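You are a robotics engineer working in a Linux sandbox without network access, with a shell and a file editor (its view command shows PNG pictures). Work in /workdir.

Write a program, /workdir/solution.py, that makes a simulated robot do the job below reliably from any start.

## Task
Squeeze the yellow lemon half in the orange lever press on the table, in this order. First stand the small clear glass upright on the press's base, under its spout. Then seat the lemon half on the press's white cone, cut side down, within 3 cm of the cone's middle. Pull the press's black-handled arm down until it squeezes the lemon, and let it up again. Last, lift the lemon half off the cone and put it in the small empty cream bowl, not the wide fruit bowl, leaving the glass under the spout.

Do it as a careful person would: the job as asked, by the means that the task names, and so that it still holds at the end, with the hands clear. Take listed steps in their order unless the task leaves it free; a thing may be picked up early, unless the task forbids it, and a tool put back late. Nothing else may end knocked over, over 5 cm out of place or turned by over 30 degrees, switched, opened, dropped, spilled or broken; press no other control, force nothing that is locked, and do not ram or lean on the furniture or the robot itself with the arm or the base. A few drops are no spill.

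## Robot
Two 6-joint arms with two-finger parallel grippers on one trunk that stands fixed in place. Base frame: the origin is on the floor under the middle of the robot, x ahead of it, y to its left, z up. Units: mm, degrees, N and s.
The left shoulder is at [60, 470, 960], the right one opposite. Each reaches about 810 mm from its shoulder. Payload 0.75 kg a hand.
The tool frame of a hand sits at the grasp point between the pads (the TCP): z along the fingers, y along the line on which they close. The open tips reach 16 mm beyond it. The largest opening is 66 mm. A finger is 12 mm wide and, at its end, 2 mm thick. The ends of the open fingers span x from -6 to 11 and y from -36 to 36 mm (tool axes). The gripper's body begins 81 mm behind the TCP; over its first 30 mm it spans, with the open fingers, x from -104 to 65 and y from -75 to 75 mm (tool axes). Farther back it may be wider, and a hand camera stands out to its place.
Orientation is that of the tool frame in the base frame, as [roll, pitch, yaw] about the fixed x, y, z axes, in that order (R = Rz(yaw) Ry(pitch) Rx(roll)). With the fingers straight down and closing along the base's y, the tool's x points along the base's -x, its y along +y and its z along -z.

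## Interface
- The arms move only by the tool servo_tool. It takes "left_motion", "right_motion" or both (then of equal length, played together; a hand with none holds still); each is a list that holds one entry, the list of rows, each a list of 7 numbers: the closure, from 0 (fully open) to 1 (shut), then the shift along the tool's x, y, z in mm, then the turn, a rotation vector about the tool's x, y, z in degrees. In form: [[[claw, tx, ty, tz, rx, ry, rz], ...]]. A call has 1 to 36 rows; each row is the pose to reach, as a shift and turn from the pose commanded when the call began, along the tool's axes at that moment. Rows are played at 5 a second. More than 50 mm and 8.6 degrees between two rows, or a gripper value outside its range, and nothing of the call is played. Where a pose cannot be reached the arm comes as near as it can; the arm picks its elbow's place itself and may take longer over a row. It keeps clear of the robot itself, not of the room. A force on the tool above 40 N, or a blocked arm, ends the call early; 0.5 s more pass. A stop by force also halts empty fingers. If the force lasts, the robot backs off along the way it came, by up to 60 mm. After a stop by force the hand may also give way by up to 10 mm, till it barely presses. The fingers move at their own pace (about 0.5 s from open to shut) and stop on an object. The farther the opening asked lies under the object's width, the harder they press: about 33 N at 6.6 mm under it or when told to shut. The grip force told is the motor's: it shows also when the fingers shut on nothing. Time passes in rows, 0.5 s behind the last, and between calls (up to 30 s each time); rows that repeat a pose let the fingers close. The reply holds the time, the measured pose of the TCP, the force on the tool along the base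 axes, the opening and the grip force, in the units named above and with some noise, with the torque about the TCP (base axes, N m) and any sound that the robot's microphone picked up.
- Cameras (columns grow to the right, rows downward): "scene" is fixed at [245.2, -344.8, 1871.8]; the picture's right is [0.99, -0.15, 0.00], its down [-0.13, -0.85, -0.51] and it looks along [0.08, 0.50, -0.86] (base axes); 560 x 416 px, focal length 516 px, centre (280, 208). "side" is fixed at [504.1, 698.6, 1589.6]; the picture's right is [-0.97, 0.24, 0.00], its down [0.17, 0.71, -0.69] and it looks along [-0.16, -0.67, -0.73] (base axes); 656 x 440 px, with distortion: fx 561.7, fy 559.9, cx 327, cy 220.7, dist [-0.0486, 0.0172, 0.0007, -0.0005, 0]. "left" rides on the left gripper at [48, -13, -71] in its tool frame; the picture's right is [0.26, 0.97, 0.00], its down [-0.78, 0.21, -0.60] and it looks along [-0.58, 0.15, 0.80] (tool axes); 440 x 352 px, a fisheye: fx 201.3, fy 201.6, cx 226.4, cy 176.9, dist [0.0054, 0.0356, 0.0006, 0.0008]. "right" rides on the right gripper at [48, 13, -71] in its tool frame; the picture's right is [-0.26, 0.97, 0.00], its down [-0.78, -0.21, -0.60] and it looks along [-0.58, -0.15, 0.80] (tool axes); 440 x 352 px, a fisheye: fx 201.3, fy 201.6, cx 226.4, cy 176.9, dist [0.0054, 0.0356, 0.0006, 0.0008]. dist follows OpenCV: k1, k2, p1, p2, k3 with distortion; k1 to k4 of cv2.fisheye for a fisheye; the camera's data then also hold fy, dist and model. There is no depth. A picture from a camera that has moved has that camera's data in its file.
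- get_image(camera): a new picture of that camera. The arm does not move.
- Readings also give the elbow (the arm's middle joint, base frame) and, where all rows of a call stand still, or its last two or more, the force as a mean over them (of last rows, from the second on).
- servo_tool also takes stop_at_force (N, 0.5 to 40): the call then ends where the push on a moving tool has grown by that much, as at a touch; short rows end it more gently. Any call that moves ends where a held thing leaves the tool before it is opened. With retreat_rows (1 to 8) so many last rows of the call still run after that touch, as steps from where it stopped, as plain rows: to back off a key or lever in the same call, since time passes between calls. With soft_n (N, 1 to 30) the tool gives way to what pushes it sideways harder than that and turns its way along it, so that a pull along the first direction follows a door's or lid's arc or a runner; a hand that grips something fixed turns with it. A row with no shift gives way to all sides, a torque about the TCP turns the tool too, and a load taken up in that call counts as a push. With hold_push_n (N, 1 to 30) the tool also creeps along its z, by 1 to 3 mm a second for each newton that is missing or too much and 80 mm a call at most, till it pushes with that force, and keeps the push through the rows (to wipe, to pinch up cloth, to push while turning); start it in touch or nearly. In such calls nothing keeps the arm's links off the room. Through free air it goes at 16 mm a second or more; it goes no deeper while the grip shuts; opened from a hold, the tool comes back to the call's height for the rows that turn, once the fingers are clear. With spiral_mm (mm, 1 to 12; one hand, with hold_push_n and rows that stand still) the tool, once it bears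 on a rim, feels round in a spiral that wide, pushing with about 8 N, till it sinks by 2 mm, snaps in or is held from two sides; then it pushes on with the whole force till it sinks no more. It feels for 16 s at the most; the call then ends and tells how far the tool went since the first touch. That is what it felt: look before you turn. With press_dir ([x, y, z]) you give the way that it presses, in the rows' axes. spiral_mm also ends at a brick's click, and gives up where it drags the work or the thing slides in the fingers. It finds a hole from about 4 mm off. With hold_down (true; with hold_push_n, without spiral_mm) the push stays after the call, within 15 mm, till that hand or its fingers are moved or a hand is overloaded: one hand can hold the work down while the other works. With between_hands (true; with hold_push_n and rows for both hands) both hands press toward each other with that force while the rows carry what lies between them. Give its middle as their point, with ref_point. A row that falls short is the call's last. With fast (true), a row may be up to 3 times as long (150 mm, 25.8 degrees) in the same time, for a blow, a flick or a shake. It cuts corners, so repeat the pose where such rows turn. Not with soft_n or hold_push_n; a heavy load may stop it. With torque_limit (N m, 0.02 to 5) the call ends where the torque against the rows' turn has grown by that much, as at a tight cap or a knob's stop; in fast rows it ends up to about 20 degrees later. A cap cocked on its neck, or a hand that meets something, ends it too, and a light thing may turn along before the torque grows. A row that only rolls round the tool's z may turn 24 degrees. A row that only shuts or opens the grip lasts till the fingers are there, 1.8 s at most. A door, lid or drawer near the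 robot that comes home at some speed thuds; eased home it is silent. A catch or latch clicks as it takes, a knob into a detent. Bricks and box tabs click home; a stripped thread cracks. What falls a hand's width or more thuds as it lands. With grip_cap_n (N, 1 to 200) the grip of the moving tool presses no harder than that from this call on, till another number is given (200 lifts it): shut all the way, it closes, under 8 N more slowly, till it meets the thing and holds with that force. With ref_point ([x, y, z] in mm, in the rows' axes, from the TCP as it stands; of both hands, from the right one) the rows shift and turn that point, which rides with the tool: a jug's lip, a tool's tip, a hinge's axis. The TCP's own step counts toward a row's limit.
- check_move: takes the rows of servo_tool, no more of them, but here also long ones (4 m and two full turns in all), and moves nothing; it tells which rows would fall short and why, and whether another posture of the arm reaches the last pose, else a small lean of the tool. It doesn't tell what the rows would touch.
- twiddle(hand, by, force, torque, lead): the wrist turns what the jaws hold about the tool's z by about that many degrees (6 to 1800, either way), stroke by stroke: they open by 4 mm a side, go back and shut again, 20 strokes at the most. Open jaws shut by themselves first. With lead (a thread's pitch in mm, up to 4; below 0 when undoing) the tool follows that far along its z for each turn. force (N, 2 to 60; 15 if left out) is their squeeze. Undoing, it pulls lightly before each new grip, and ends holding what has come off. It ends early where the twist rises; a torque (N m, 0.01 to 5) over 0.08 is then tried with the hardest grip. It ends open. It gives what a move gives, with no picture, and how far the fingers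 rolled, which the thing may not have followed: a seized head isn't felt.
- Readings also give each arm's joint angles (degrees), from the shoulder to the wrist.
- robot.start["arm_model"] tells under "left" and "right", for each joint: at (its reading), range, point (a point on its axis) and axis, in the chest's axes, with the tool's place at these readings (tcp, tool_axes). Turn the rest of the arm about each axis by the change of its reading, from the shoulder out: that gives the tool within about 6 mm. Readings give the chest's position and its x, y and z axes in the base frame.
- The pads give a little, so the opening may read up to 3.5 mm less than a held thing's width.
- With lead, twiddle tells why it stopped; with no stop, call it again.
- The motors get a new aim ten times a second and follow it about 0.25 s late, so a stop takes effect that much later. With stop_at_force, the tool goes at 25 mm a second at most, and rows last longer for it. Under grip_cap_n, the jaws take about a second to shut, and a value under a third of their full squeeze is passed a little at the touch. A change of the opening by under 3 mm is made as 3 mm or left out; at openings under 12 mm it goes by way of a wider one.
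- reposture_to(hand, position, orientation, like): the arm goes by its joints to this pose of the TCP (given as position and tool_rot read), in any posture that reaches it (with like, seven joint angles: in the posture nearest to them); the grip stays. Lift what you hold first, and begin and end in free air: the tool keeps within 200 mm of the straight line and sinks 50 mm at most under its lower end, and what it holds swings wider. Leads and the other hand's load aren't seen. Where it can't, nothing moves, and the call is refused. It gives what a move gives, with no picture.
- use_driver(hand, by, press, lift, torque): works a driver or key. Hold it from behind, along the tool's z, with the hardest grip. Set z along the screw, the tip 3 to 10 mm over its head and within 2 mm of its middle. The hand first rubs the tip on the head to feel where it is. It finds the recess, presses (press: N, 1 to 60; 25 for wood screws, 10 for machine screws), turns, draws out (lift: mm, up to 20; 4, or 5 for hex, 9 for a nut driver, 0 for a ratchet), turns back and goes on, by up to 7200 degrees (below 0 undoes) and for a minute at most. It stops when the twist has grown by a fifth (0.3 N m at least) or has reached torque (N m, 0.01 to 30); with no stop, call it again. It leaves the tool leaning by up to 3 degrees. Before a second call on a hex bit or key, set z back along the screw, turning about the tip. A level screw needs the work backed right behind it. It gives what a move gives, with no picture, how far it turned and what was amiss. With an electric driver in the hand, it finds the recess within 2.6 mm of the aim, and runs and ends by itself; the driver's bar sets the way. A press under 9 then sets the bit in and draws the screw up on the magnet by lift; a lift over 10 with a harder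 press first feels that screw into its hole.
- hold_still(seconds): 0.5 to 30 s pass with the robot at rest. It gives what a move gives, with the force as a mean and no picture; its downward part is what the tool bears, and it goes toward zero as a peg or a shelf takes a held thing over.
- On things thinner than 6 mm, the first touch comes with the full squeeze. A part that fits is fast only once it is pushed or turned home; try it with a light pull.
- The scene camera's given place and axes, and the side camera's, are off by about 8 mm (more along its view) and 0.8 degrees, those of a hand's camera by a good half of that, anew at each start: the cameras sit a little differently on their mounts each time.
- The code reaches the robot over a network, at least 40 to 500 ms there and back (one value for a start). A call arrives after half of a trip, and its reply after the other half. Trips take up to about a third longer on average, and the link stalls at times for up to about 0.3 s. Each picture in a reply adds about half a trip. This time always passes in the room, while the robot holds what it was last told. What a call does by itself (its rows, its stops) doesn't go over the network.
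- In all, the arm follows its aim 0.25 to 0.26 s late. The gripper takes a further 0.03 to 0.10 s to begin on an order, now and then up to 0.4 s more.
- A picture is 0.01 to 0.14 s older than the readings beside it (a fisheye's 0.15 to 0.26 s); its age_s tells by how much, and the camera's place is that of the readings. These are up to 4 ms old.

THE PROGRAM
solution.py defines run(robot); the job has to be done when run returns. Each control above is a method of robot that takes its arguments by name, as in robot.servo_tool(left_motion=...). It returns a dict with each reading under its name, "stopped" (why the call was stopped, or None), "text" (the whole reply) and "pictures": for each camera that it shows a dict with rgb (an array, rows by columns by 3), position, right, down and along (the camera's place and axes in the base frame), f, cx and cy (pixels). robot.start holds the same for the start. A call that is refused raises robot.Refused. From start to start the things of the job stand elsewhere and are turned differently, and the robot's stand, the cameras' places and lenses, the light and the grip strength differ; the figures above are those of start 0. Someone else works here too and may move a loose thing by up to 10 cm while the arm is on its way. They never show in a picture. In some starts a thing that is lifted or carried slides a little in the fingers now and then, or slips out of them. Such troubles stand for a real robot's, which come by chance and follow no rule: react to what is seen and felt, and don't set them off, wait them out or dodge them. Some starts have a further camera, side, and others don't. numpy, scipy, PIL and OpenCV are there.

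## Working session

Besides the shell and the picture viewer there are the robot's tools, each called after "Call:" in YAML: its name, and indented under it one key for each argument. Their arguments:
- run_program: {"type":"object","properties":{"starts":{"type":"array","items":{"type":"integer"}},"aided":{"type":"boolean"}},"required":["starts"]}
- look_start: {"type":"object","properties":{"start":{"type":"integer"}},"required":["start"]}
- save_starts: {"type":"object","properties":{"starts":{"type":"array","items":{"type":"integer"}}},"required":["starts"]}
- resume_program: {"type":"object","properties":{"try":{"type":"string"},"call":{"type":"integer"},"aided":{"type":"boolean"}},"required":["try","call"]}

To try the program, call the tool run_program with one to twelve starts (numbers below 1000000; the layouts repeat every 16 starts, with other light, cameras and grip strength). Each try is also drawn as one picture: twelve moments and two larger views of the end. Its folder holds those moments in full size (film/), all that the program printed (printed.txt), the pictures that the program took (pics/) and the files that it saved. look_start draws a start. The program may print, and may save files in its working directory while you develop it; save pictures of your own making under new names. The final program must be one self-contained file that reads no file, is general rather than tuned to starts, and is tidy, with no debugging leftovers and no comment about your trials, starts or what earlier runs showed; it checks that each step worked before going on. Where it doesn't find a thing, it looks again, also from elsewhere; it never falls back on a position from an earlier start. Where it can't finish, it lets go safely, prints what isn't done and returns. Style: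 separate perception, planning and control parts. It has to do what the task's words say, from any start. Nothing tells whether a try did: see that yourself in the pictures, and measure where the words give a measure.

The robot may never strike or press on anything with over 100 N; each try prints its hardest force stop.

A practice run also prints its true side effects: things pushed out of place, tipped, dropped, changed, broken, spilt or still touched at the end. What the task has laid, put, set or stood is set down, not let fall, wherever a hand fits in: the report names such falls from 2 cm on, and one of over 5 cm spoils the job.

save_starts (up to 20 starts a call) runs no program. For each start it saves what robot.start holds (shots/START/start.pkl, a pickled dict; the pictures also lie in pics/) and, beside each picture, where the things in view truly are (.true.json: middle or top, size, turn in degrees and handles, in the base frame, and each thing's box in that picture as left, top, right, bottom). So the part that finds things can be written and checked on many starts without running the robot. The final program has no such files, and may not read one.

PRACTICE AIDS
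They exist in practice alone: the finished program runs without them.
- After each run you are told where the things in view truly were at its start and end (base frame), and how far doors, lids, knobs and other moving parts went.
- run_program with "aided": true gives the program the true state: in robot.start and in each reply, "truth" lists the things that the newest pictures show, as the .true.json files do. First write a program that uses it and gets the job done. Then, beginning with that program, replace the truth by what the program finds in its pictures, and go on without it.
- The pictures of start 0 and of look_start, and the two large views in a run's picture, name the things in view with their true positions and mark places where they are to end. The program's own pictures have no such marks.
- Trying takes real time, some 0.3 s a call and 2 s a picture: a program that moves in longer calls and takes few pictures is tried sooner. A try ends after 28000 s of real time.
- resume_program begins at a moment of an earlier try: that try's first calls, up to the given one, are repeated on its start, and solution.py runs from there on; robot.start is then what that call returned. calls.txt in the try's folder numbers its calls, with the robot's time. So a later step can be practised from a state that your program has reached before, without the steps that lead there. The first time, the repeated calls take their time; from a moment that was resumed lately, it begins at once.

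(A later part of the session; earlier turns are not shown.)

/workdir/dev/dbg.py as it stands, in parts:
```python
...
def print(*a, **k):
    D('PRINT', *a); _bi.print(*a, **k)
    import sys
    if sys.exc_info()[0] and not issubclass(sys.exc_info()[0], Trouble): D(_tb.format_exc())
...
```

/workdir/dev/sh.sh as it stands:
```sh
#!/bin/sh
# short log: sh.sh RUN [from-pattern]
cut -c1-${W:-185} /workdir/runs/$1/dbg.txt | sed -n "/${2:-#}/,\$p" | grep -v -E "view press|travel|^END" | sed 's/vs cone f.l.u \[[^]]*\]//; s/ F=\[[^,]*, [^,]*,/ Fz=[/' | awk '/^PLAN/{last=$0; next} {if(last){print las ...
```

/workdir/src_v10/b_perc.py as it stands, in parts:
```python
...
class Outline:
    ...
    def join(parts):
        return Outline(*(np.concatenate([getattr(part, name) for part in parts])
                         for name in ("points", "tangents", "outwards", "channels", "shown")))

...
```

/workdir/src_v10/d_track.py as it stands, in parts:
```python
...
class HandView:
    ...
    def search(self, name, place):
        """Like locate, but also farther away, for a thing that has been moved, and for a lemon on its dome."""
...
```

```bash
cd /workdir; dev/sh.sh 034_start4004 | grep -v -E "cone_top|ease_to" | cut -c1-170 | head -130
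```

```text
  #1 picture scene
     locate glass 16/16 shift=[-1.7 -0.8  0. ] -> [425.1 -43.  745. ] | true [420.0, -39.0, 790.0] tilt 0 err [0.3 0.5 0. ]
     locate lemon 47/55 shift=[3.2 1.1 0.2] -> [321.2 -81.9 745. ] | true [316.0, -77.0, 763.0] tilt 0 err [ 0.6 -0.8  0. ]
     locate bowl 30/30 shift=[-0.4  0.5  0.5] -> [339.  263.4 745. ] | true [333.0, 269.0, 771.0] tilt 0 err [-0.3 -1.5 -0.3]
STEP stand_glass
PLAN plan_glass_pick 0.55 tilt 46 y 32 az 0
     locate glass 55/76 shift=[ 3.  -0.9  0.3] -> [428.1 -43.9 745. ] | true [420.0, -39.0, 790.0] tilt 0 err [ 3.3 -0.4  0. ]
  #6 t=21.2 l _come_near.open_to r3 p=[349.3, -4.5, 905.6] Fz=[ 2.1] w=30.0 gf=0.0  
  #7 t=23.1 l _come_near.move r6 p=[409.3, -1.6, 869.4] Fz=[ 4.4] w=30.0 gf=0.0  
     locate glass 16/63 shift=[ 7.5 -4.7  1.7] -> None | true [392.0, -97.0, 790.0] tilt 0
  #9 t=25.9 l _still_there.move r7 p=[349.3, -3.4, 905.1] Fz=[ -4.8] w=30.0 gf=0.1  
     locate glass 19/76 shift=[10.  -4.5  0.3] -> None | true [392.0, -97.0, 790.0] tilt 0
  #11 t=28.5 l see.move r4 p=[323.8, -3.4, 950.8] Fz=[ -9.1] w=30.0 gf=0.0  
     locate glass 20/76 shift=[12.2 -2.9  0.4] -> None | true [392.0, -97.0, 790.0] tilt 0
  #13 t=31.3 l see.move r4 p=[348.0, -5.9, 907.6] Fz=[ 2.2] w=30.0 gf=0.1  
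PRINT stand_glass: the glass is not where it was
  #14 t=32.8 l _free_hands.open_to r3 p=[348.4, -6.8, 908.0] Fz=[ 2.6] w=66.0 gf=0.0  
STEP find_again glass
  #16 picture scene
STEP stand_glass
PLAN plan_glass_pick 0.55 tilt 46 y 32 az 0
     locate glass 52/76 shift=[ 0.3 -0.4 -1.2] -> [ 400.3 -100.3  745. ] | true [392.0, -97.0, 790.0] tilt 0 err [3.7 1.1 0. ]
  #19 t=63.2 l _come_near.open_to r3 p=[322.0, -63.6, 905.3] Fz=[ 2.6] w=30.0 gf=0.0  
  #20 t=65.1 l _come_near.move r6 p=[381.9, -59.6, 872.3] Fz=[ 2.5] w=30.0 gf=0.0  
     locate glass 31/59 shift=[ 0.5 -0.5 -0.7] -> [ 400.8 -100.8  745. ] | true [392.0, -97.0, 790.0] tilt 0 err [4.2 0.6 0. ]
PLAN plan_glass_carry 0.55 tilt 46 y 32 az 0
  #22 t=68.0 l carry_glass.move r7 p=[392.9, -63.3, 827.1] Fz=[ 4.8] w=30.0 gf=0.4  
  #23 t=70.6 l carry_glass.grip r6 p=[393.5, -64.7, 827.7] Fz=[ 3.9] w=8.1 gf=24.0  
  #24 t=72.3 l carry_glass.move r5 p=[391.7, -60.6, 851.9] Fz=[ -11.7] w=6.9 gf=27.0  
  #26 t=75.7 l carry_glass.move r10 p=[402.2, 39.4, 861.1] Fz=[ -9.1] w=6.9 gf=26.7  
  #28 t=77.4 l carry_glass.move r2 p=[402.9, 40.3, 857.8] Fz=[ 3.6] w=6.9 gf=26.5  
  #30 t=81.0 l carry_glass.move r12 p=[406.1, 144.0, 858.7] Fz=[ -9.3] w=6.9 gf=26.5  
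  #32 t=83.7 l _stand_glass.move r7 p=[407.7, 144.2, 844.7] Fz=[ 7.2] w=6.9 gf=26.6  
  #33 t=84.5 l _stand_glass.relax r1 p=[408.4, 144.0, 845.6] Fz=[ -2.1] w=6.9 gf=26.7  
  #34 t=85.8 l _stand_glass.open_to r3 p=[408.8, 144.8, 845.3] Fz=[ -4.3] w=16.8 gf=0.0  
  #35 t=88.1 l _stand_glass.move r8 p=[366.6, 147.4, 889.0] Fz=[ -7.3] w=16.8 gf=0.0  
  #36 t=89.7 l _stand_glass.open_to r3 p=[365.7, 148.6, 889.2] Fz=[ -5.0] w=65.7 gf=0.0  
  #37 t=91.2 l carry_glass.move r4 p=[325.2, 148.1, 914.0] Fz=[ -6.0] w=65.7 gf=0.1  
     locate glass 58/76 shift=[ 1.4  1.8 -0.1] -> [415.7 104.5 760.5] | true [408.0, 109.0, 806.0] tilt 0 err [ 2.2 -0.  -0.5]
STEP seat_lemon
PLAN plan_lemon_pick 0.84 tilt 44 y 0 az -90
     locate lemon 55/55 shift=[1.8 0.3 1.2] -> [323.  -81.5 745. ] | true [316.0, -77.0, 763.0] tilt 0 err [ 2.4 -0.5  0. ]
  #41 t=102.3 l _come_near.move r6 p=[325.2, -48.5, 796.2] Fz=[ 7.9] w=65.7 gf=0.0  
     locate lemon 54/54 shift=[-0.5 -0.6 -0.5] -> [322.5 -82.1 745. ] | true [316.0, -77.0, 763.0] tilt 0 err [ 1.9 -1.1  0. ]
  #43 t=104.9 l take_lemon.move r7 p=[323.8, -72.2, 765.3] Fz=[ 8.4] w=66.0 gf=0.0  
  #44 t=107.2 l take_lemon.grip r6 p=[323.6, -72.9, 765.1] Fz=[ 5.9] w=56.4 gf=19.1  
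  #45 t=109.7 l take_lemon.move r7 p=[324.9, -63.9, 795.9] Fz=[ 3.9] w=17.1 gf=3.8 STOP stopped in row 6 (left hand): the held thing left the tool; the commanded pose is 
PRINT seat_lemon: the left arm was stopped: stopped in row 6 (left hand): the held thing left the tool; the commanded pose is now the measured one
  #46 t=111.6 l _free_hands.grip r6 p=[324.9, -65.4, 797.3] Fz=[ 3.3] w=0.0 gf=0.1  
  #47 t=113.3 l _free_hands.open_to r3 p=[324.9, -65.4, 797.3] Fz=[ 2.5] w=65.7 gf=0.0  
STEP find_again lemon
     lemon_pose x1 2/55 None | true [325.0, -83.0, 763.0] tilt 0
     lemon_pose x24 2/55 None | true [325.0, -83.0, 763.0] tilt 0
     lemon_pose x12 30/111 None | true [325.0, -83.0, 763.0] tilt 0
  #51 picture scene
STEP seat_lemon
PLAN plan_lemon_pick 0.85 tilt 44 y 0 az -90
     locate lemon 55/55 shift=[3.5 2.6 0.4] -> [330.5 -86.4 745. ] | true [325.0, -83.0, 763.0] tilt 0 err [0.8 0.7 0. ]
  #54 t=138.3 l _come_near.move r6 p=[331.0, -56.9, 799.6] Fz=[ 7.6] w=65.7 gf=0.0  
     locate lemon 54/54 shift=[ 0.2 -0.6 -0.5] -> [330.7 -87.  745. ] | true [325.0, -83.0, 763.0] tilt 0 err [1.1 0.1 0. ]
  #56 t=140.9 l take_lemon.move r7 p=[329.1, -79.4, 765.3] Fz=[ 7.9] w=65.7 gf=0.1  
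  #57 t=143.1 l take_lemon.grip r6 p=[329.3, -79.9, 765.4] Fz=[ 6.4] w=55.5 gf=17.4  
  #58 t=145.2 l take_lemon.move r7 p=[322.2, -73.1, 795.7] Fz=[ -11.6] w=55.5 gf=16.8  
     lemon_pose x1 32/47 held [10.5  1.  15.9] lean f/l [-0.2  0.5]  | true [319.0, -76.0, 793.0] tilt 1 err [ 1.3 -1.2 -0.5]
PLAN plan_lemon_seat 0.79 tilt 43 y -2 az -10
     lemon_pose x1 44/47 held [10.8  1.2 16.3] lean f/l [ 0.5 -0.9]  | true [451.0, 117.0, 991.0] tilt 2 err [ 1.2 -0.4  0.1]
  #62 t=154.2 l seat_lemon.move r8 p=[524.3, 106.7, 964.5] Fz=[ -1.2] w=55.5 gf=17.4  
     lemon_pose x1 39/47 held [11.   1.4 16.1] lean f/l [ 0.3 -0.6]  | true [525.0, 105.0, 965.0] tilt 1 err [ 0.6 -0.4 -0.4]
     lemon_pose x1 38/47 held [11.   1.5 16.2] lean f/l [ 0.3 -0.1]  | true [528.0, 106.0, 955.0] tilt 0 err [ 0.2 -0.2 -0.2]
     lemon_pose x1 41/47 held [10.9  1.3 16.1] lean f/l [-0.4  0.1]  | true [528.0, 104.0, 953.0] tilt 1 err [ 0.6  0.3 -0. ]
     lemon_pose x1 42/47 held [11.   1.5 16.2] lean f/l [ 0.2 -0.2]  | true [528.0, 104.0, 954.0] tilt 0 err [ 0.3 -0.3  0.1]
  #70 t=167.7 l _balance_lemon.nod r4 p=[526.4, 106.3, 950.9] Fz=[ 4.3] w=55.5 gf=17.0  
     lemon_pose x1 44/47 held [10.9  1.2 16. ] lean f/l [0.1 0.1]  | true [528.0, 104.0, 951.0] tilt 1 err [-0.2 -0.  -0. ]
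  #72 t=169.3 l seat_lemon.relax r1 p=[526.6, 106.1, 951.7] Fz=[ -6.3] w=55.5 gf=17.0  
  #73 t=170.6 l seat_lemon.open_to r3 p=[527.0, 104.3, 952.3] Fz=[ 0.7] w=66.0 gf=0.1  
  #74 t=172.8 l seat_lemon.nod r8 p=[527.0, 105.2, 967.4] Fz=[ -5.4] w=66.0 gf=0.0  
  #75 t=175.1 l seat_lemon.move r8 p=[458.0, 114.0, 1000.1] Fz=[ -0.7] w=66.0 gf=0.1  
     lemon_pose x1 56/56 held [-1.8  4.1 98. ] lean f/l [0.3 0.1]  | true [528.0, 104.0, 951.0] tilt 0 err [-0.9 -0.3  0.1]
STEP squeeze_lemon
STEP keep_glass_under_spout
STEP find_again glass
     locate glass 62/76 shift=[-0.5 -2.5 -0.3] -> [416.1 102.  760.5] | true [408.0, 109.0, 806.0] tilt 0 err [ 2.6 -2.5 -0.5]
PLAN plan_lever 0.95 tilt 180 y -6 az 0
     lemon_pose x1 50/53 held [-221.7   91.6   65.5] lean f/l [-0.  -0.1]  | true [528.0, 104.0, 951.0] tilt 0 err [0.9 1.3 0.7]
  #82 t=192.7 l pull_lever.move r7 p=[551.4, 101.0, 1179.2] Fz=[ -6.7] w=66.0 gf=0.1  
  #84 t=197.7 l pull_lever.grip r6 p=[549.4, 99.0, 1178.2] Fz=[ -1.1] w=19.5 gf=13.0  
STEP _stroke
  #85 t=201.4 l _stroke.swing r15 p=[417.7, 103.9, 1043.4] Fz=[ 6.6] w=19.2 gf=12.7  
  #86 t=202.7 l _stroke.swing r3 p=[415.6, 104.1, 1036.5] Fz=[ 5.7] w=19.2 gf=12.4  
  #87 t=203.9 l _stroke.swing r3 p=[413.8, 104.2, 1030.2] Fz=[ 5.9] w=19.2 gf=13.2  
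  #88 t=205.2 l _stroke.swing r3 p=[412.4, 104.1, 1024.1] Fz=[ 7.5] w=19.2 gf=12.9  
  #89 t=206.4 l _stroke.swing r3 p=[411.7, 104.2, 1018.9] Fz=[ 7.9] w=19.2 gf=12.3  
  #90 t=207.7 l _stroke.swing r3 p=[410.8, 104.3, 1014.3] Fz=[ 11.3] w=19.5 gf=13.3  
  #91 t=209.0 l _stroke.swing r3 p=[410.8, 104.4, 1013.0] Fz=[ 14.0] w=19.8 gf=14.8  
  #92 t=211.6 l _stroke.swing r7 p=[416.4, 103.7, 1040.3] Fz=[ -4.7] w=19.2 gf=16.5  
  #93 t=215.5 l _stroke.swing r16 p=[549.0, 98.2, 1178.5] Fz=[ 0.2] w=19.2 gf=16.3  
  #94 t=217.0 l pull_lever.open_to r3 p=[551.0, 99.4, 1178.6] Fz=[ -4.2] w=66.0 gf=0.0  
  #95 t=218.8 l pull_lever.move r6 p=[554.3, 165.2, 1178.6] Fz=[ 3.9] w=66.0 gf=0.2  
     lemon_pose x1 47/53 held [-223.3   91.7   60. ] lean f/l [0.5 0. ]  | true [527.0, 104.0, 951.0] tilt 0 err [1.6 1.1 1.6]
STEP bowl_lemon
PLAN plan_lemon_pick 0.81 tilt 40 y 0 az -5
     lemon_pose x1 55/56 held [-17.7   0.3  93.9] lean f/l [ 0.5 -0.1]  | true [527.0, 104.0, 951.0] tilt 0 err [-0.2 -0.3  0.2]
  #100 t=236.6 l _come_near.move r6 p=[515.2, 103.8, 976.5] Fz=[ -2.4] w=66.0 gf=0.1  
     lemon_pose x1 52/53 held [18.6  4.5 42.8] lean f/l [0.3 0.2]  | true [527.0, 104.0, 951.0] tilt 0 err [ 0.2 -0.3 -0.1]
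     lemon_pose x1 55/55 held [18.7 -0.6 25.2] lean f/l [0.6 0.2]  | true [527.0, 104.0, 951.0] tilt 0 err [ 0.1 -0.3 -0. ]
  #104 t=243.4 l _straddle_lemon.nod r9 p=[526.1, 108.7, 943.2] Fz=[ 2.6] w=66.0 gf=0.0  
  #105 t=245.4 l take_lemon.grip r6 p=[526.0, 108.2, 943.2] Fz=[ 0.1] w=57.6 gf=17.2  
  #106 t=247.5 l take_lemon.move r7 p=[516.7, 108.7, 972.1] Fz=[ -2.9] w=57.6 gf=17.9  
     lemon_pose x1 45/48 held [ 4.9  0.7 11.2] lean f/l [-0.4  1.4]  | true [518.0, 107.0, 980.0] tilt 1 err [ 0.  -0.  -0.7]
PLAN plan_lemon_lay 0.68 tilt -0 y -1 az -37
     lemon_pose x1 42/46 held [ 4.9  0.9 11.1] lean f/l [37.3  0.7]  | true [318.0, 193.0, 907.0] tilt 38 err [ 1.4 -1.8 -2. ]
     locate bowl 37/37 shift=[ 1.5 -1.6 -1.2] -> [340.5 261.9 745. ] | true [333.0, 269.0, 771.0] tilt 0 err [ 1.2 -3.  -0.3]
  #111 t=256.3 l lay_lemon.move r8 p=[328.8, 266.8, 851.3] Fz=[ 7.8] w=57.6 gf=17.4  
     locate bowl 26/26 shift=[-0.4  1.1 -0.9] -> [340.1 263.  745. ] | true [333.0, 269.0, 771.0] tilt 0 err [ 0.8 -1.9 -0.3]
  #113 t=259.9 l lay_lemon.move r11 p=[331.3, 269.4, 786.8] Fz=[ 5.8] w=57.6 gf=17.5  
  #114 t=260.8 l lay_lemon.relax r1 p=[330.4, 269.9, 786.3] Fz=[ -2.2] w=57.6 gf=17.9  
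  #115 t=262.2 l lay_lemon.open_to r3 p=[330.8, 269.3, 786.5] Fz=[ -2.9] w=66.0 gf=0.0  
  #116 t=265.9 l lay_lemon.move r15 p=[313.4, 193.1, 901.0] Fz=[ -1.8] w=66.0 gf=0.1  
STEP keep_glass_under_spout
STEP find_again glass
     locate glass 61/76 shift=[-1.  -1.9 -0.2] -> [415.6 102.6 760.5] | true [408.0, 109.0, 806.0] tilt 0 err [ 2.1 -1.9 -0.5]
```

```bash
cd /workdir; dev/sh.sh 034_start4007 "STEP seat_lemon" | grep -v -E "cone_top|ease_to" | cut -c1-170 | sed -n '1,/STEP squeeze/p' | head -90; grep -E "STOP" runs/034_start4007/dbg.txt | cut -c1-150
```

```text
STEP seat_lemon
PLAN plan_lemon_pick 0.08 tilt 44 y 0 az -75
STEP _shift_lemon
PLAN plan_lemon_pick 0.98 tilt 4 y 0 az -95
     locate lemon 51/54 shift=[-0.1  1.8 -1.3] -> [284.7  56.8 745. ] | true [295.0, 44.0, 763.0] tilt 0 err [0.8 1.8 0. ]
  #29 t=66.0 l _come_near.move r6 p=[294.7, 54.6, 797.0] Fz=[ 4.6] w=65.7 gf=0.1  
     locate lemon 52/53 shift=[ 0.4 -0.9 -1.1] -> [285.2  56.  745. ] | true [295.0, 44.0, 763.0] tilt 0 err [1.3 1.  0. ]
  #31 t=68.9 l take_lemon.move r7 p=[293.6, 29.8, 763.1] Fz=[ 5.6] w=65.7 gf=0.0  
  #32 t=71.2 l take_lemon.grip r6 p=[293.7, 29.2, 763.1] Fz=[ 2.9] w=55.9 gf=17.9  
  #33 t=73.2 l take_lemon.move r7 p=[295.9, 40.4, 790.4] Fz=[ -8.3] w=55.9 gf=18.0  
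     lemon_pose x1 46/46 held [ 7.7 -0.3 17.6] lean f/l [-2.1 -2.7]  | true [299.0, 55.0, 790.0] tilt 1 err [ 0.7  1.2 -0.4]
PLAN plan_lemon_lay 0.97 tilt -0 y 1 az -53
     lemon_pose x1 39/46 held [ 8.3 -0.2 17.5] lean f/l [ 0.6 -0.5]  | true [373.0, 58.0, 856.0] tilt 5 err [1.1 1.7 0.5]
  #37 t=79.2 l lay_lemon.move r3 p=[380.5, 46.1, 831.0] Fz=[ 5.1] w=55.4 gf=19.2  
  #38 t=82.1 l lay_lemon.move r11 p=[378.2, 45.8, 763.9] Fz=[ 5.4] w=55.4 gf=18.6  
  #39 t=83.0 l lay_lemon.relax r1 p=[377.7, 45.8, 764.4] Fz=[ -1.5] w=55.4 gf=18.8  
  #40 t=84.4 l lay_lemon.open_to r3 p=[377.6, 45.5, 764.8] Fz=[ -0.8] w=66.0 gf=0.1  
  #41 t=87.1 l lay_lemon.move r10 p=[380.7, 45.3, 855.4] Fz=[ -9.4] w=66.0 gf=0.2  
     locate lemon 43/43 shift=[-1.6  1.3  0.6] -> [364.4  71.3 745. ] | true [373.0, 59.0, 763.0] tilt 0 err [2.4 1.8 0. ]
STEP seat_lemon
PLAN plan_lemon_pick 0.88 tilt 44 y 0 az 25
     locate lemon 54/54 shift=[-1.8  1.4  1.1] -> [362.6  72.7 745. ] | true [373.0, 59.0, 763.0] tilt 0 err [0.6 3.2 0. ]
  #45 t=97.0 l _come_near.move r6 p=[345.0, 43.2, 792.3] Fz=[ 4.8] w=66.0 gf=0.1  
     locate lemon 53/54 shift=[-0.8 -0.  -0.1] -> [361.8  72.7 745. ] | true [373.0, 59.0, 763.0] tilt 0 err [-0.2  3.2  0. ]
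  #47 t=100.0 l take_lemon.move r7 p=[361.7, 51.8, 760.1] Fz=[ 6.0] w=66.0 gf=0.0  
  #48 t=102.3 l take_lemon.grip r6 p=[362.1, 51.7, 760.1] Fz=[ 6.8] w=58.9 gf=18.5  
  #49 t=104.4 l take_lemon.move r7 p=[352.8, 47.0, 791.1] Fz=[ -9.9] w=58.9 gf=17.8  
     lemon_pose x1 44/50 held [ 8.1  0.5 16.7] lean f/l [ 0.2 -1.1]  | true [363.0, 56.0, 793.0] tilt 0 err [1.1 3.4 0.9]
PLAN plan_lemon_seat 0.93 tilt 44 y -0 az -10
PRINT seat_lemon: the left arm was stopped: stopped in row 19 (left hand): the held thing left the tool; the commanded pose is now the measured one
  #52 t=112.6 l _free_hands.grip r6 p=[407.0, 194.0, 1000.2] Fz=[ -2.9] w=0.0 gf=12.0  
  #53 t=114.3 l _free_hands.open_to r3 p=[407.2, 194.0, 1000.5] Fz=[ 2.1] w=66.0 gf=0.2  
STEP find_again lemon
     lemon_pose x1 0/55 None | true [367.0, 7.0, 763.0] tilt 0
     lemon_pose x24 1/56 None | true [367.0, 7.0, 763.0] tilt 0
     lemon_pose x12 34/117 None | true [367.0, 7.0, 763.0] tilt 0
  #57 picture scene
STEP seat_lemon
PLAN plan_lemon_pick 0.66 tilt 52 y 0 az -45
     locate lemon 53/55 shift=[9.6 4.4 2.7] -> [357.6  20.4 745. ] | true [367.0, 7.0, 763.0] tilt 0 err [1.9 2.8 0. ]
  #60 t=138.3 l _come_near.move r6 p=[332.3, 28.7, 788.8] Fz=[ 9.0] w=66.0 gf=0.1  
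     locate lemon 49/55 shift=[ 0.6 -0.   0.2] -> [358.2  20.3 745. ] | true [367.0, 7.0, 763.0] tilt 0 err [2.5 2.8 0. ]
  #62 t=140.8 l take_lemon.move r7 p=[350.7, 12.6, 756.8] Fz=[ 8.2] w=66.0 gf=0.0  
  #63 t=143.3 l take_lemon.grip r6 p=[352.7, 12.3, 757.2] Fz=[ 7.1] w=55.8 gf=17.1  
  #64 t=145.4 l take_lemon.move r7 p=[346.7, 15.7, 789.4] Fz=[ -12.5] w=55.8 gf=17.5  
     lemon_pose x1 44/46 held [ 9.6  0.1 16.3] lean f/l [-1.6 -0.3]  | true [363.0, 11.0, 795.0] tilt 0 err [3.9 1.4 0.1]
PLAN plan_lemon_seat 0.93 tilt 51 y -0 az -10
     lemon_pose x1 45/45 held [10.9  0.1 16.6] lean f/l [-0.8 -0.3]  | true [413.0, 214.0, 990.0] tilt 0 err [0.3 0.5 0.3]
  #68 t=155.1 l seat_lemon.move r8 p=[474.9, 190.7, 964.3] Fz=[ 0.4] w=54.8 gf=18.3  
     lemon_pose x1 43/45 held [10.9  0.2 16.8] lean f/l [0.1 0.3]  | true [488.0, 198.0, 962.0] tilt 1 err [ 0.3 -0.1 -0.3]
     lemon_pose x1 42/46 held [11.1  0.  16.7] lean f/l [0.8 0.7]  | true [489.0, 198.0, 954.0] tilt 2 err [-0.1 -0.4  0.2]
     lemon_pose x1 42/45 held [11.   0.1 16.8] lean f/l [-0.3  0.1]  | true [489.0, 200.0, 955.0] tilt 1 err [ 0.8 -0.1  0.6]
  #74 t=164.0 l _balance_lemon.nod r4 p=[476.1, 192.8, 953.7] Fz=[ 2.4] w=54.8 gf=18.1  
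     lemon_pose x1 40/46 held [11.4 -0.  16.3] lean f/l [ 0.7 -0.1]  | true [489.0, 200.0, 952.0] tilt 1 err [ 0.3  0.1 -0.2]
  #76 t=165.9 l seat_lemon.relax r1 p=[476.2, 192.3, 954.1] Fz=[ -1.6] w=54.8 gf=18.2  
  #77 t=167.2 l seat_lemon.open_to r3 p=[476.4, 192.4, 954.3] Fz=[ -1.4] w=65.8 gf=0.0  
  #78 t=169.5 l seat_lemon.nod r8 p=[476.4, 192.6, 971.8] Fz=[ -4.5] w=65.8 gf=0.0  
  #79 t=171.8 l seat_lemon.move r8 p=[408.6, 203.8, 1003.9] Fz=[ -2.9] w=65.8 gf=0.1  
     lemon_pose x1 54/55 held [ 11.5   0.5 100.4] lean f/l [-0.1  0.1]  | true [490.0, 199.0, 951.0] tilt 0 err [-1.3  0.5  0.3]
STEP squeeze_lemon
  #51 t=110.7 l seat_lemon.travel r20 p=[407.5, 193.6, 1000.7] F=[0.9, 1.2, -0.8] w=7.3 gf=0.1 STOP stopped in row 19 (left hand): the held thing left
```

```bash
cd /workdir; dev/sh.sh 034_start4006 "STEP seat_lemon" | grep -v -E "cone_top|ease_to" | cut -c1-170 | sed -n '1,/STEP squeeze/p' | head -120; grep -E "STOP" runs/034_start4006/dbg.txt | cut -c1-150
```

```text
STEP seat_lemon
PLAN plan_lemon_pick 0.96 tilt 48 y 0 az -90
     locate lemon 52/55 shift=[ 0.3  5.7 -5.5] -> [ 291.3 -173.3  745. ] | true [295.0, -183.0, 763.0] tilt 0 err [-0.8  9.3  0. ]
  #33 t=84.8 l _come_near.move r6 p=[283.9, -147.2, 786.9] Fz=[ 8.4] w=66.0 gf=0.0  
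     locate lemon 54/54 shift=[ 0.4 -1.  -0.1] -> [ 291.7 -174.3  745. ] | true [295.0, -183.0, 763.0] tilt 0 err [-0.5  8.3  0. ]
  #35 t=87.9 l take_lemon.move r7 p=[287.1, -168.6, 758.6] Fz=[ 14.3] w=66.0 gf=0.0  
  #36 t=90.4 l take_lemon.grip r6 p=[283.5, -170.7, 758.5] Fz=[ 9.7] w=55.4 gf=19.2  
  #37 t=93.5 l take_lemon.move r7 p=[287.0, -160.2, 781.6] Fz=[ 2.5] w=0.0 gf=25.4 STOP stopped in row 6 (left hand): the held thing left the tool; the commanded pose is 
PRINT seat_lemon: the left arm was stopped: stopped in row 6 (left hand): the held thing left the tool; the commanded pose is now the measured one
  #38 t=95.6 l _free_hands.grip r6 p=[287.1, -160.4, 781.9] Fz=[ 1.5] w=0.0 gf=25.9  
  #39 t=97.9 l _free_hands.open_to r3 p=[286.6, -161.0, 782.7] Fz=[ -0.4] w=66.0 gf=0.1  
STEP find_again lemon
     lemon_pose x1 2/55 None | true [285.0, -196.0, 763.0] tilt 0
     lemon_pose x24 22/89 None | true [285.0, -196.0, 763.0] tilt 0
     lemon_pose x12 34/117 None | true [285.0, -196.0, 763.0] tilt 0
  #43 picture scene
STEP seat_lemon
PLAN plan_lemon_pick 0.83 tilt 56 y 0 az -95
     locate lemon 36/36 shift=[ 1.   7.  -5.2] -> [ 280. -184.  745.] | true [285.0, -196.0, 763.0] tilt 0 err [-2.1 11.7  0. ]
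  #47 t=126.9 l _come_near.move r7 p=[271.4, -161.2, 789.3] Fz=[ 8.6] w=66.0 gf=0.2  
     locate lemon 51/54 shift=[ 0.4 -2.4 -0.3] -> [ 280.5 -186.4  745. ] | true [285.0, -196.0, 763.0] tilt 0 err [-1.7  9.3  0. ]
  #49 t=130.1 l take_lemon.move r8 p=[276.4, -182.4, 759.2] Fz=[ 14.6] w=65.8 gf=0.0  
  #50 t=132.6 l take_lemon.grip r6 p=[277.9, -183.1, 759.4] Fz=[ 12.6] w=53.4 gf=18.3  
  #51 t=135.4 l take_lemon.move r7 p=[262.6, -185.8, 783.0] Fz=[ 2.3] w=0.0 gf=25.9 STOP stopped in row 5 (left hand): the held thing left the tool; the commanded pose is
PRINT seat_lemon: the left arm was stopped: stopped in row 5 (left hand): the held thing left the tool; the commanded pose is now the measured one
  #52 t=137.6 l _free_hands.grip r6 p=[262.8, -186.1, 784.0] Fz=[ 0.0] w=0.0 gf=25.7  
  #53 t=139.4 l _free_hands.open_to r3 p=[262.7, -186.1, 784.0] Fz=[ 0.5] w=66.0 gf=0.1  
STEP find_again lemon
     lemon_pose x1 3/55 None | true [270.0, -217.0, 763.0] tilt 0
     lemon_pose x24 18/89 None | true [270.0, -217.0, 763.0] tilt 0
     lemon_pose x12 35/117 None | true [270.0, -217.0, 763.0] tilt 0
  #57 picture scene
STEP seat_lemon
PLAN plan_lemon_pick 0.24 tilt 56 y 0 az -95
STEP _shift_lemon
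PLAN plan_lemon_pick 0.98 tilt 16 y 0 az 130
     locate lemon 0/55 shift=[0. 0. 0.] -> None | true [311.0, -300.0, 763.0] tilt 0
     lemon_pose x1 18/117 None | true [311.0, -300.0, 763.0] tilt 0
     locate lemon 0/55 shift=[0. 0. 0.] -> None | true [311.0, -300.0, 763.0] tilt 0
     locate lemon 38/38 shift=[ 4.3 -3.  -1.7] -> [ 307.3 -296.   745. ] | true [311.0, -300.0, 763.0] tilt 0 err [-1.1  3.6  0. ]
PRINT seat_lemon: the lemon lies otherwise than planned
STEP seat_lemon
PLAN plan_lemon_pick -1.00
STEP _shift_lemon
PLAN plan_lemon_pick 0.98 tilt 16 y 0 az -70
     locate lemon 52/56 shift=[ 1.4 -3.5  0.7] -> [ 308.7 -299.4  745. ] | true [311.0, -300.0, 763.0] tilt 0 err [0.3 0.2 0. ]
  #64 t=186.9 r _come_near.move r6 p=[301.2, -285.3, 796.2] Fz=[ 7.1] w=65.5 gf=0.1  
     locate lemon 55/55 shift=[ 0.9  0.2 -0.9] -> [ 309.6 -299.2  745. ] | true [311.0, -300.0, 763.0] tilt 0 err [1.2 0.4 0. ]
  #66 t=189.9 r take_lemon.move r7 p=[310.8, -305.0, 764.5] Fz=[ 5.6] w=65.5 gf=0.1  
  #67 t=192.6 r take_lemon.grip r6 p=[310.6, -305.4, 764.3] Fz=[ 7.8] w=56.4 gf=18.8  
  #68 t=195.0 r take_lemon.move r7 p=[306.1, -295.8, 790.8] Fz=[ -11.2] w=56.4 gf=17.8  
     lemon_pose x1 47/50 held [ 7.  -0.3 18.5] lean f/l [-1.6 -0.1]  | true [306.0, -291.0, 789.0] tilt 1 err [ 0.9 -0.2  0. ]
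PLAN plan_lemon_lay 0.98 tilt 15 y 1 az 51
     lemon_pose x1 47/50 held [ 7.2 -0.3 18.7] lean f/l [0.1 0.3]  | true [368.0, -102.0, 855.0] tilt 3 err [0.6 1.9 0.4]
  #73 t=206.2 r lay_lemon.move r3 p=[371.9, -97.3, 832.4] Fz=[ 6.7] w=56.4 gf=18.2  
  #74 t=209.3 r lay_lemon.move r11 p=[370.4, -99.4, 766.8] Fz=[ 5.8] w=56.1 gf=17.9  
  #75 t=210.4 r lay_lemon.relax r1 p=[369.4, -100.3, 766.4] Fz=[ -2.0] w=56.1 gf=18.3  
  #76 t=212.5 r lay_lemon.open_to r3 p=[369.6, -101.0, 766.3] Fz=[ -0.8] w=66.0 gf=0.1  
  #77 t=215.4 r lay_lemon.move r10 p=[370.5, -99.1, 856.2] Fz=[ -10.7] w=66.0 gf=0.0  
     locate lemon 51/51 shift=[-3.3 -1.1  1.6] -> [362.7 -99.1 745. ] | true [367.0, -102.0, 763.0] tilt 0 err [-1.3  2.3  0. ]
STEP seat_lemon
PLAN plan_lemon_pick 0.87 tilt 48 y 0 az -35
     locate lemon 54/55 shift=[ 3.9 -0.5  4.8] -> [366.6 -99.6 745. ] | true [367.0, -102.0, 763.0] tilt 0 err [2.7 1.9 0. ]
  #82 t=232.4 l _come_near.move r7 p=[333.9, -98.0, 801.4] Fz=[ 7.1] w=66.0 gf=0.0  
     locate lemon 50/53 shift=[-0.2  0.3  0.7] -> [366.4 -99.3 745. ] | true [367.0, -102.0, 763.0] tilt 0 err [2.4 2.1 0. ]
  #84 t=236.0 l take_lemon.move r9 p=[365.1, -101.0, 766.0] Fz=[ 7.9] w=66.0 gf=0.0  
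  #85 t=238.8 l take_lemon.grip r6 p=[365.6, -102.1, 765.8] Fz=[ 6.7] w=54.5 gf=19.0  
  #86 t=241.1 l take_lemon.move r7 p=[364.4, -91.1, 797.7] Fz=[ -11.5] w=54.5 gf=19.4  
     lemon_pose x1 37/43 held [ 6.1  0.2 21.8] lean f/l [0.8 0.3]  | true [369.0, -99.0, 795.0] tilt 1 err [ 3.9  1.3 -0.1]
PLAN plan_lemon_seat 0.94 tilt 49 y -0 az -20
     lemon_pose x1 44/44 held [ 7.8  0.1 22.4] lean f/l [10.1  0.1]  | true [432.0, 78.0, 990.0] tilt 10 err [ 2.3 -0.1 -0.7]
PRINT seat_lemon: the lemon has slid in the fingers
  #90 t=250.3 l _free_hands.grip r6 p=[424.0, 85.9, 993.6] Fz=[ -2.0] w=54.5 gf=18.8  
STEP seat_lemon
PLAN plan_lemon_seat 0.94 tilt 59 y -0 az -20
     lemon_pose x1 44/44 held [ 7.6  0.  22.4] lean f/l [-1.3  0.4]  | true [443.0, 84.0, 992.0] tilt 1 err [1.4 0.1 0.6]
  #93 t=255.9 l seat_lemon.move r8 p=[501.1, 61.4, 964.8] Fz=[ 1.2] w=54.5 gf=19.2  
     lemon_pose x1 41/44 held [ 7.6 -0.  22.5] lean f/l [0.4 0.5]  | true [510.0, 56.0, 962.0] tilt 1 err [0.1 0.1 0.6]
     lemon_pose x1 41/44 held [ 7.6  0.  22.6] lean f/l [ 0.1 -0.1]  | true [514.0, 56.0, 953.0] tilt 1 err [0.3 0.2 0.4]
     lemon_pose x1 42/44 held [ 7.5  0.1 22.8] lean f/l [0.1 0.1]  | true [513.0, 56.0, 954.0] tilt 1 err [-0.1 -0.6  0.1]
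  #99 t=267.1 l _balance_lemon.nod r4 p=[504.8, 60.3, 955.3] Fz=[ 4.9] w=54.5 gf=18.6  
     lemon_pose x1 43/44 held [ 7.4  0.1 22.8] lean f/l [-0.2 -0.1]  | true [513.0, 56.0, 952.0] tilt 1 err [ 0.6 -0.6  0.5]
  #101 t=269.5 l _balance_lemon.nod r3 p=[504.8, 60.7, 954.1] Fz=[ 5.2] w=54.5 gf=19.1  
     lemon_pose x1 42/43 held [ 7.4  0.2 22.7] lean f/l [-0.1 -0.1]  | true [513.0, 56.0, 951.0] tilt 1 err [ 0.7 -0.2  0.2]
  #103 t=271.9 l seat_lemon.relax r1 p=[504.6, 60.2, 954.1] Fz=[ -0.6] w=54.5 gf=18.8  
  #104 t=273.8 l seat_lemon.open_to r3 p=[504.7, 59.8, 954.7] Fz=[ -0.5] w=66.0 gf=0.1  
  #105 t=276.3 l seat_lemon.nod r8 p=[504.2, 60.2, 969.9] Fz=[ -7.6] w=66.0 gf=0.1  
  #106 t=278.8 l seat_lemon.move r8 p=[438.2, 83.5, 1001.5] Fz=[ -3.4] w=66.0 gf=0.0  
     lemon_pose x1 56/56 held [ 14.8   0.9 106. ] lean f/l [ 0.3 -0.1]  | true [513.0, 55.0, 951.0] tilt 0 err [-0.8  0.5  0.2]
STEP squeeze_lemon
  #37 t=93.5 l take_lemon.move r7 p=[287.0, -160.2, 781.6] F=[-3.9, 6.7, 2.5] w=0.0 gf=25.4 STOP stopped in row 6 (left hand): the held thing left the
  #51 t=135.4 l take_lemon.move r7 p=[262.6, -185.8, 783.0] F=[-4.6, 7.6, 2.3] w=0.0 gf=25.9 STOP stopped in row 5 (left hand): the held thing left th
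```

```bash
cd /workdir; cat > dev/t75.py <<'EOF'
import glob,re,os
rows=[]
for f in sorted(glob.glob('/workdir/runs/*/dbg.txt')):
    run=f.split('/')[-2]
    if int(run[:3])<14: continue
    L=open(f).read().split('\n'); plan=''
    for i,l in enumerate(L):
        if l.startswith('PLAN plan_lemon_pick'): plan=l[21:]
        if 'take_lemon.grip' in l and i+1<len(L) and 'take_lemon.move' in L[i+1]:
            p=eval(re.search(r'p=(\[[^]]*\])',l)[1]); F=eval(re.search(r'F=(\[[^]]*\])',l)[1]); w=float(re.search(r'w=([\d.]+)',l)[1]); gf=float(re.search(r'gf=([-\d.]+)',l)[1])
            w2=float(re.search(r'w=([\d.]+)',L[i+1])[1]); held=re.search(r'held (\[[^]]*\])',' '.join(L[i+2:i+4]))
            later=next((x for x in L[i+2:i+12] if 'STOP' in x or 'open_to' in x),'')
            rows.append((run,l.split()[2],plan,p,F[2],w,gf,w2,'SLIP' if 'STOP' in L[i+1] or w2<40 else '',held and held[1],'later' if 'STOP' in later else ''))
print(len(rows))
tab=[r for r in rows if r[3][2]<850]
print('table',len(tab),sum(r[8]=='SLIP' for r in tab),sum(r[10]!='' for r in tab),'press',len(rows)-len(tab),sum(r[8]=='SLIP' for r in rows if r[3][2]>850),sum(r[10]!='' for r in rows if r[3][2]>850))
for r in rows:
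    if r[8] or r[10] or (r[3][2]<850 and (r[4]>10 or r[3][1]<-150)): print(*r)
EOF
python3 dev/t75.py; grep -l "held thing left" runs/*/printed.txt | tr '\n' ' '
```

```text
194
table 117 5 2 press 77 0 0
014_start14 l 0.95 tilt 48 y 0 az -120 [297.5, 136.5, 759.4] 12.5 55.0 17.3 55.0  None 
014_start5 l 0.93 tilt 52 y 0 az -90 [281.0, -180.2, 760.6] 6.8 58.2 17.2 58.2  [ 9.5 -0.5 16.7] 
014_start6 l 0.95 tilt 48 y 0 az -90 [289.6, -178.6, 760.2] 3.5 58.3 18.6 58.1  [ 9.6  0.5 16.4] 
015_start22 l 0.91 tilt 52 y 0 az -90 [290.0, -179.5, 760.0] 8.7 58.2 18.0 58.2  [ 9.9  0.2 15.4] 
019_start33 l 0.94 tilt 48 y 0 az -85 [305.4, -30.8, 760.8] 9.5 57.4 17.1 55.9  [ 9.2  0.6 18.1] later
019_start34 l 0.96 tilt 48 y 0 az -120 [302.1, 17.9, 770.3] 7.2 58.2 17.8 21.0 SLIP None 
019_start35 l 0.94 tilt 52 y 0 az -95 [289.3, 30.6, 755.4] 10.2 55.0 19.1 55.0  None 
019_start37 l 0.87 tilt 44 y 0 az -90 [283.2, -183.0, 762.5] 6.7 57.7 17.5 57.1  [ 9.7 -0.1 16.6] 
019_start38 l 0.84 tilt 52 y 0 az -85 [288.2, -180.9, 760.9] 6.7 58.5 18.1 58.5  None 
026_start323 l 0.94 tilt 48 y 0 az -90 [292.4, 32.7, 756.6] 12.0 56.1 19.4 56.1  [ 6.7 -0.4 18.5] 
026_start325 l 0.74 tilt 44 y 0 az -90 [279.4, -181.9, 761.8] 4.7 58.0 18.2 58.0  [ 8.9 -0.1 16.1] 
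026_start326 l 0.85 tilt 48 y 0 az -85 [292.3, -177.9, 760.1] 7.4 58.1 18.6 58.1  [10.   0.3 16.7] 
027_start357 l 0.67 tilt 44 y 0 az -90 [281.0, -181.9, 764.0] 4.4 56.7 19.1 55.8  [ 9.2  0.1 19.3] 
027_start359 l 0.78 tilt 44 y 0 az -60 [469.3, 431.2, 759.5] 7.0 56.0 17.8 21.8 SLIP None 
034_start4004 l 0.84 tilt 44 y 0 az -90 [323.6, -72.9, 765.1] 5.9 56.4 19.1 17.1 SLIP None 
034_start4005 l 0.82 tilt 44 y 0 az -85 [280.1, -181.4, 762.5] 6.0 56.2 18.6 56.2  [ 8.4 -0.2 16.9] 
034_start4006 l 0.96 tilt 48 y 0 az -90 [283.5, -170.7, 758.5] 9.7 55.4 19.2 0.0 SLIP None 
034_start4006 l 0.83 tilt 56 y 0 az -95 [277.9, -183.1, 759.4] 12.6 53.4 18.3 0.0 SLIP None 
034_start4006 r 0.98 tilt 16 y 0 az -70 [310.6, -305.4, 764.3] 7.8 56.4 18.8 56.4  [ 7.  -0.3 18.5] 
034_start4007 l 0.88 tilt 44 y 0 az 25 [362.1, 51.7, 760.1] 6.8 58.9 18.5 58.9  [ 8.1  0.5 16.7] later
runs/013_start3/printed.txt runs/014_start7/printed.txt runs/015_start27/printed.txt runs/019_start33/printed.txt runs/019_start34/printed.txt runs/022_start3/printed.txt runs/027_start359/printed.txt runs/028_start4004/printed.txt runs/028_start4005/printed.txt runs/028_start4006/printed.txt runs/028_start4007/printed.txt runs/029_start4004/printed.txt runs/034_start4004/printed.txt runs/034_start4006/printed.txt runs/034_start4007/printed.txt 
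```

```bash
cd /workdir; cat dev/vw.py | head -30; grep -n -E "#(29|30|31|32|33|34|35|36|37|44|45|46|47|48|49|50|51) " runs/034_start4006/dbg.txt | cut -c1-220; python3 dev/vw.py 034_start4006 2 1.6 32 34 46 48
```

```text
import pickle, sys, numpy as np, cv2
sys.path.insert(0,'/workdir/dev')
from geo import tile
run=sys.argv[1]; L=pickle.load(open(f'/workdir/runs/{run}/log.pkl','rb')); want=[int(x) for x in sys.argv[4:]]; k=float(sys.argv[3]); ims=[]
for e in L:
    if e['kind']!='pic' or (want and e['n'] not in want): continue
    im=cv2.resize(np.asarray(e['pic']['rgb']),None,fx=k,fy=k,interpolation=cv2.INTER_CUBIC)
    for uv,sh,ma,_ in e.get('fits',[]):
        for p,s,m in zip((uv+0.5)*k-0.5,sh,ma):
            if s: cv2.circle(im,tuple(np.round(p*16).astype(int)),int(13*k),(0,255,0) if m else (255,0,255),-1,cv2.LINE_AA,4)
    if e['cam'] in('left','right'): im=np.ascontiguousarray(im[::-1,::-1])
    cv2.putText(im,str(e['n']),(5,22),0,0.7,(255,255,0),2); ims.append(im)
tile(ims,int(sys.argv[2]),'/workdir/v/m.png')
45:  #29 t=74.2 r park.travel r28 p=[300.1, -467.2, 1162.4] F=[11.2, 2.0, 8.2] w=65.5 gf=0.1  
47:  #30 t=80.8 l _come_near.travel r25 p=[286.2, -118.6, 843.9] F=[-7.8, 15.4, 5.5] w=66.0 gf=0.1  
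48:  #31 t=81.9 l _come_near.travel r1 p=[286.6, -119.6, 844.1] F=[-7.8, 14.5, 5.8] w=66.0 gf=0.1  
49:  #32 view press=False 0/0 new=[0. 0. 0. 0. 0. 0.] tool=[ 296.3 -119.4  847.8]
51:  #33 t=84.8 l _come_near.move r6 p=[283.9, -147.2, 786.9] F=[-9.3, 16.7, 8.4] w=66.0 gf=0.0  
52:  #34 view press=False 0/0 new=[0. 0. 0. 0. 0. 0.] tool=[ 294.  -147.2  795.8]
54:  #35 t=87.9 l take_lemon.move r7 p=[287.1, -168.6, 758.6] F=[-10.4, 23.4, 14.3] w=66.0 gf=0.0  
55:  #36 t=90.4 l take_lemon.grip r6 p=[283.5, -170.7, 758.5] F=[-8.0, 15.3, 9.7] w=55.4 gf=19.2  
56:  #37 t=93.5 l take_lemon.move r7 p=[287.0, -160.2, 781.6] F=[-3.9, 6.7, 2.5] w=0.0 gf=25.4 STOP stopped in row 6 (left hand): the held thing left the tool; the commanded pose is now the measured one EXTRA stopped in 
72:  #44 t=121.5 l _come_near.travel r23 p=[359.5, -20.7, 985.9] F=[-12.0, 13.5, -0.4] w=66.0 gf=0.0  
73:  #45 t=123.8 l _come_near.travel r7 p=[267.9, -140.8, 859.3] F=[-7.4, 15.3, 5.8] w=66.0 gf=0.0  
74:  #46 view press=False 0/0 new=[0. 0. 0. 0. 0. 0.] tool=[ 277.5 -139.3  863.2]
76:  #47 t=126.9 l _come_near.move r7 p=[271.4, -161.2, 789.3] F=[-6.8, 16.8, 8.6] w=66.0 gf=0.2  
77:  #48 view press=False 0/0 new=[0. 0. 0. 0. 0. 0.] tool=[ 280.5 -158.9  797.4]
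79:  #49 t=130.1 l take_lemon.move r8 p=[276.4, -182.4, 759.2] F=[-8.5, 20.5, 14.6] w=65.8 gf=0.0  
80:  #50 t=132.6 l take_lemon.grip r6 p=[277.9, -183.1, 759.4] F=[-7.1, 16.1, 12.6] w=53.4 gf=18.3  
81:  #51 t=135.4 l take_lemon.move r7 p=[262.6, -185.8, 783.0] F=[-4.6, 7.6, 2.3] w=0.0 gf=25.9 STOP stopped in row 5 (left hand): the held thing left the tool; the commanded pose is now the measured one EXTRA stopped in
```

View /workdir/v/m.png

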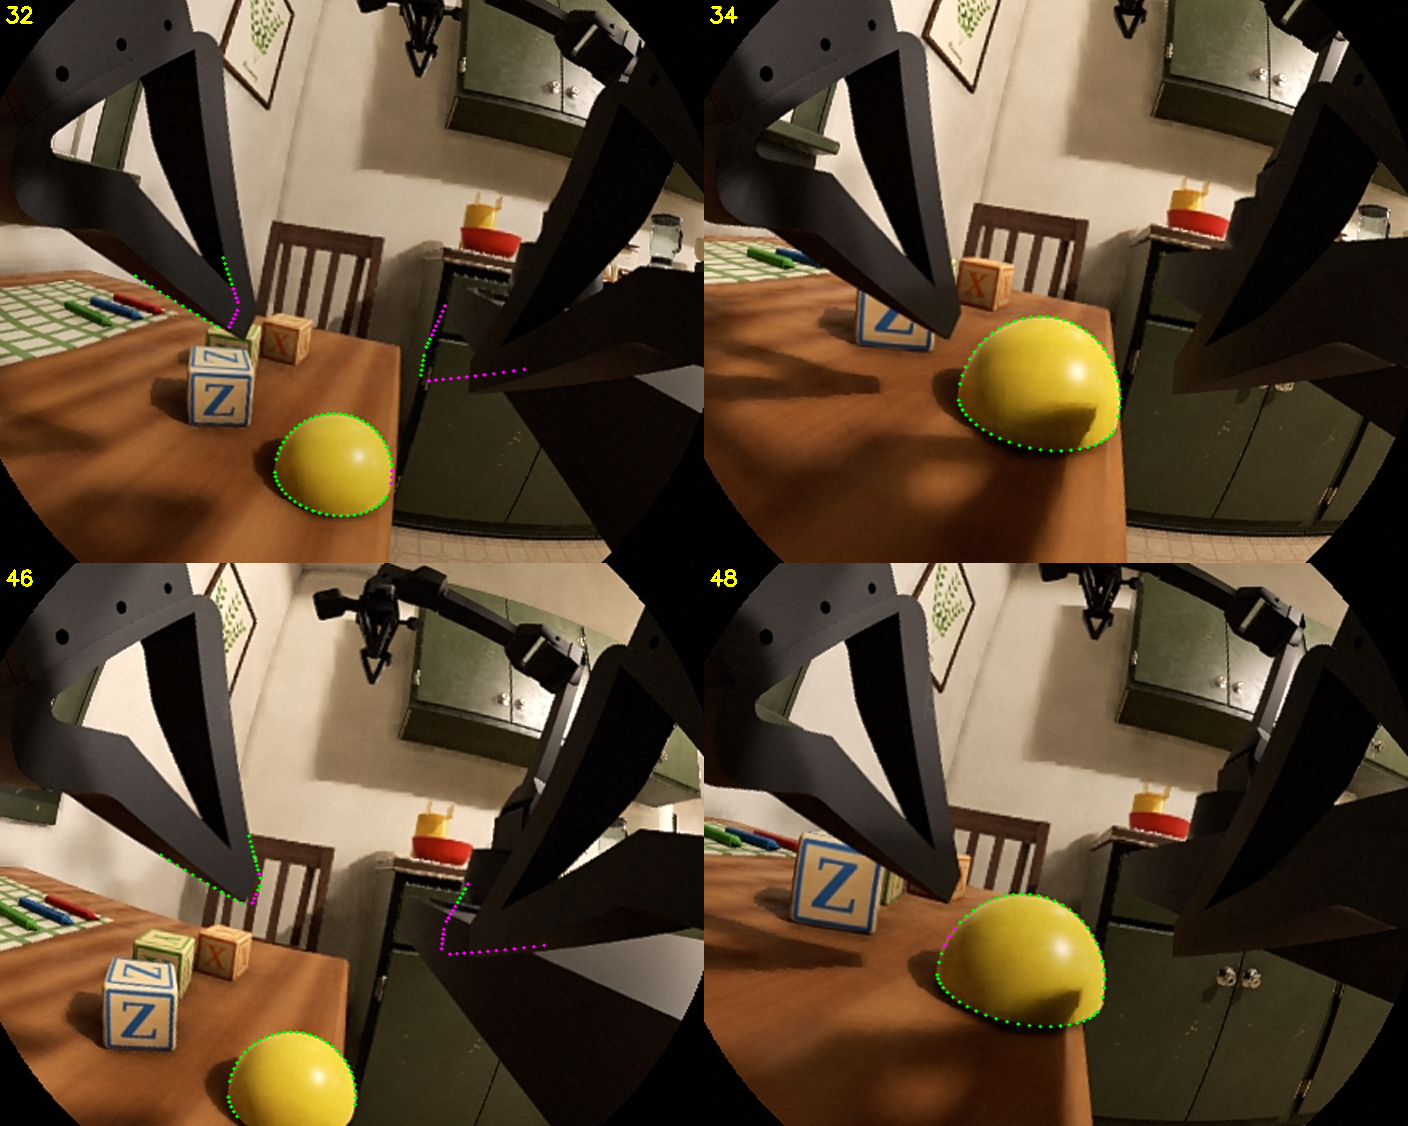

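```bash
cd /workdir/dev; cat rl.py | head -40; echo ----; cat rv.py | head -40; cat load.py
```

```text
import pickle, numpy as np, io, cv2, copy
from load import M
from geo import tile, press_truth
np.set_printoptions(precision=1,suppress=True,linewidth=200)
def log(run): return {e['n']:e for e in pickle.load(open(f'/workdir/runs/{run}/log.pkl','rb'))}
_st=pickle.load(open('/workdir/shots/0/start.pkl','rb'))
KIN={h:M.Kinematics(_st['arm_model'][h],np.array(_st['chest position'])) for h in ('left','right')}
def eye_of(e):
    S=e['state']; eye=M.HandEye.__new__(M.HandEye); eye.kinematics=KIN[e['cam']]; eye.forget(); eye.given_mount=M.Pose(*S['given']); eye.mount_shifts=list(S['shifts'])
    if 'bias' in S:
        eye.nudge=S['bias'].copy(); eye.fixed_at=S['fixed'] and eye.kinematics.joints(M.Pose(*S['fixed']))
        if S['fixed']: eye.covariance=np.diag(np.r_[[2.]*3,[.4]*3,[.5]*6]**2)
    else: eye.nudge=S['nudge'].copy(); eye.offsets=S['offsets'].copy(); eye.covariance=S['cov'].copy(); eye.fixed_at=S['fixed']
    return eye
def view(e,eye=None):
    S=e['state']; return M.HandView(eye or eye_of(e),e['pic'],S['opening'],M.Pose(*S['press']),S.get('lemon') and M.Pose(*S['lemon']))
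----
# replay a run through the present HandEye and draw the press fits: rv.py RUN cols scale n...
import sys; from rl import *
rec=[]; rf=M.EdgeFitter.refine
def rf2(s,v,exact=False):
    f=rf(s,v,exact); c,o=s.scene(f.values); rec.append((c.project(o.points),f)); return f
M.EdgeFitter.refine=rf2
run,cols,k=sys.argv[1],int(sys.argv[2]),float(sys.argv[3]); ns=list(map(int,sys.argv[4:])); L=log(run); eyes={}; ims=[]
for e in [e for e in L.values() if e['kind']=='pic' and 'state' in e and e['n']<=max(ns)]:
    if e['cam'] not in eyes: eyes[e['cam']]=eye_of(e); eyes[e['cam']].forget()
    v=view(e,eyes[e['cam']])
    if e['n'] in ns:
        im=cv2.resize(e['pic']['rgb'],None,fx=k,fy=k,interpolation=cv2.INTER_CUBIC); px,f=rec[-1]
        for p,s,m in zip(px,f.shown,f.matched):
            if s: cv2.circle(im,tuple(np.round(((p+.5)*k-.5)*16).astype(int)),24,(0,255,0) if m else (255,0,255),-1,cv2.LINE_AA,4)
        cv2.putText(im,str(e['n']),(4,16),0,.6,(255,255,255),1); ims.append(im)
tile(ims,cols,'/workdir/v/m.png')
import glob, sys, types
src=''.join(open(f).read() for f in sorted(glob.glob('/workdir/src/*.py')))
M=types.ModuleType('M'); sys.modules['M']=M; exec(compile(src,'sol','exec'),M.__dict__)
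open('/workdir/dev/sol_all.txt','w').write(src)
```

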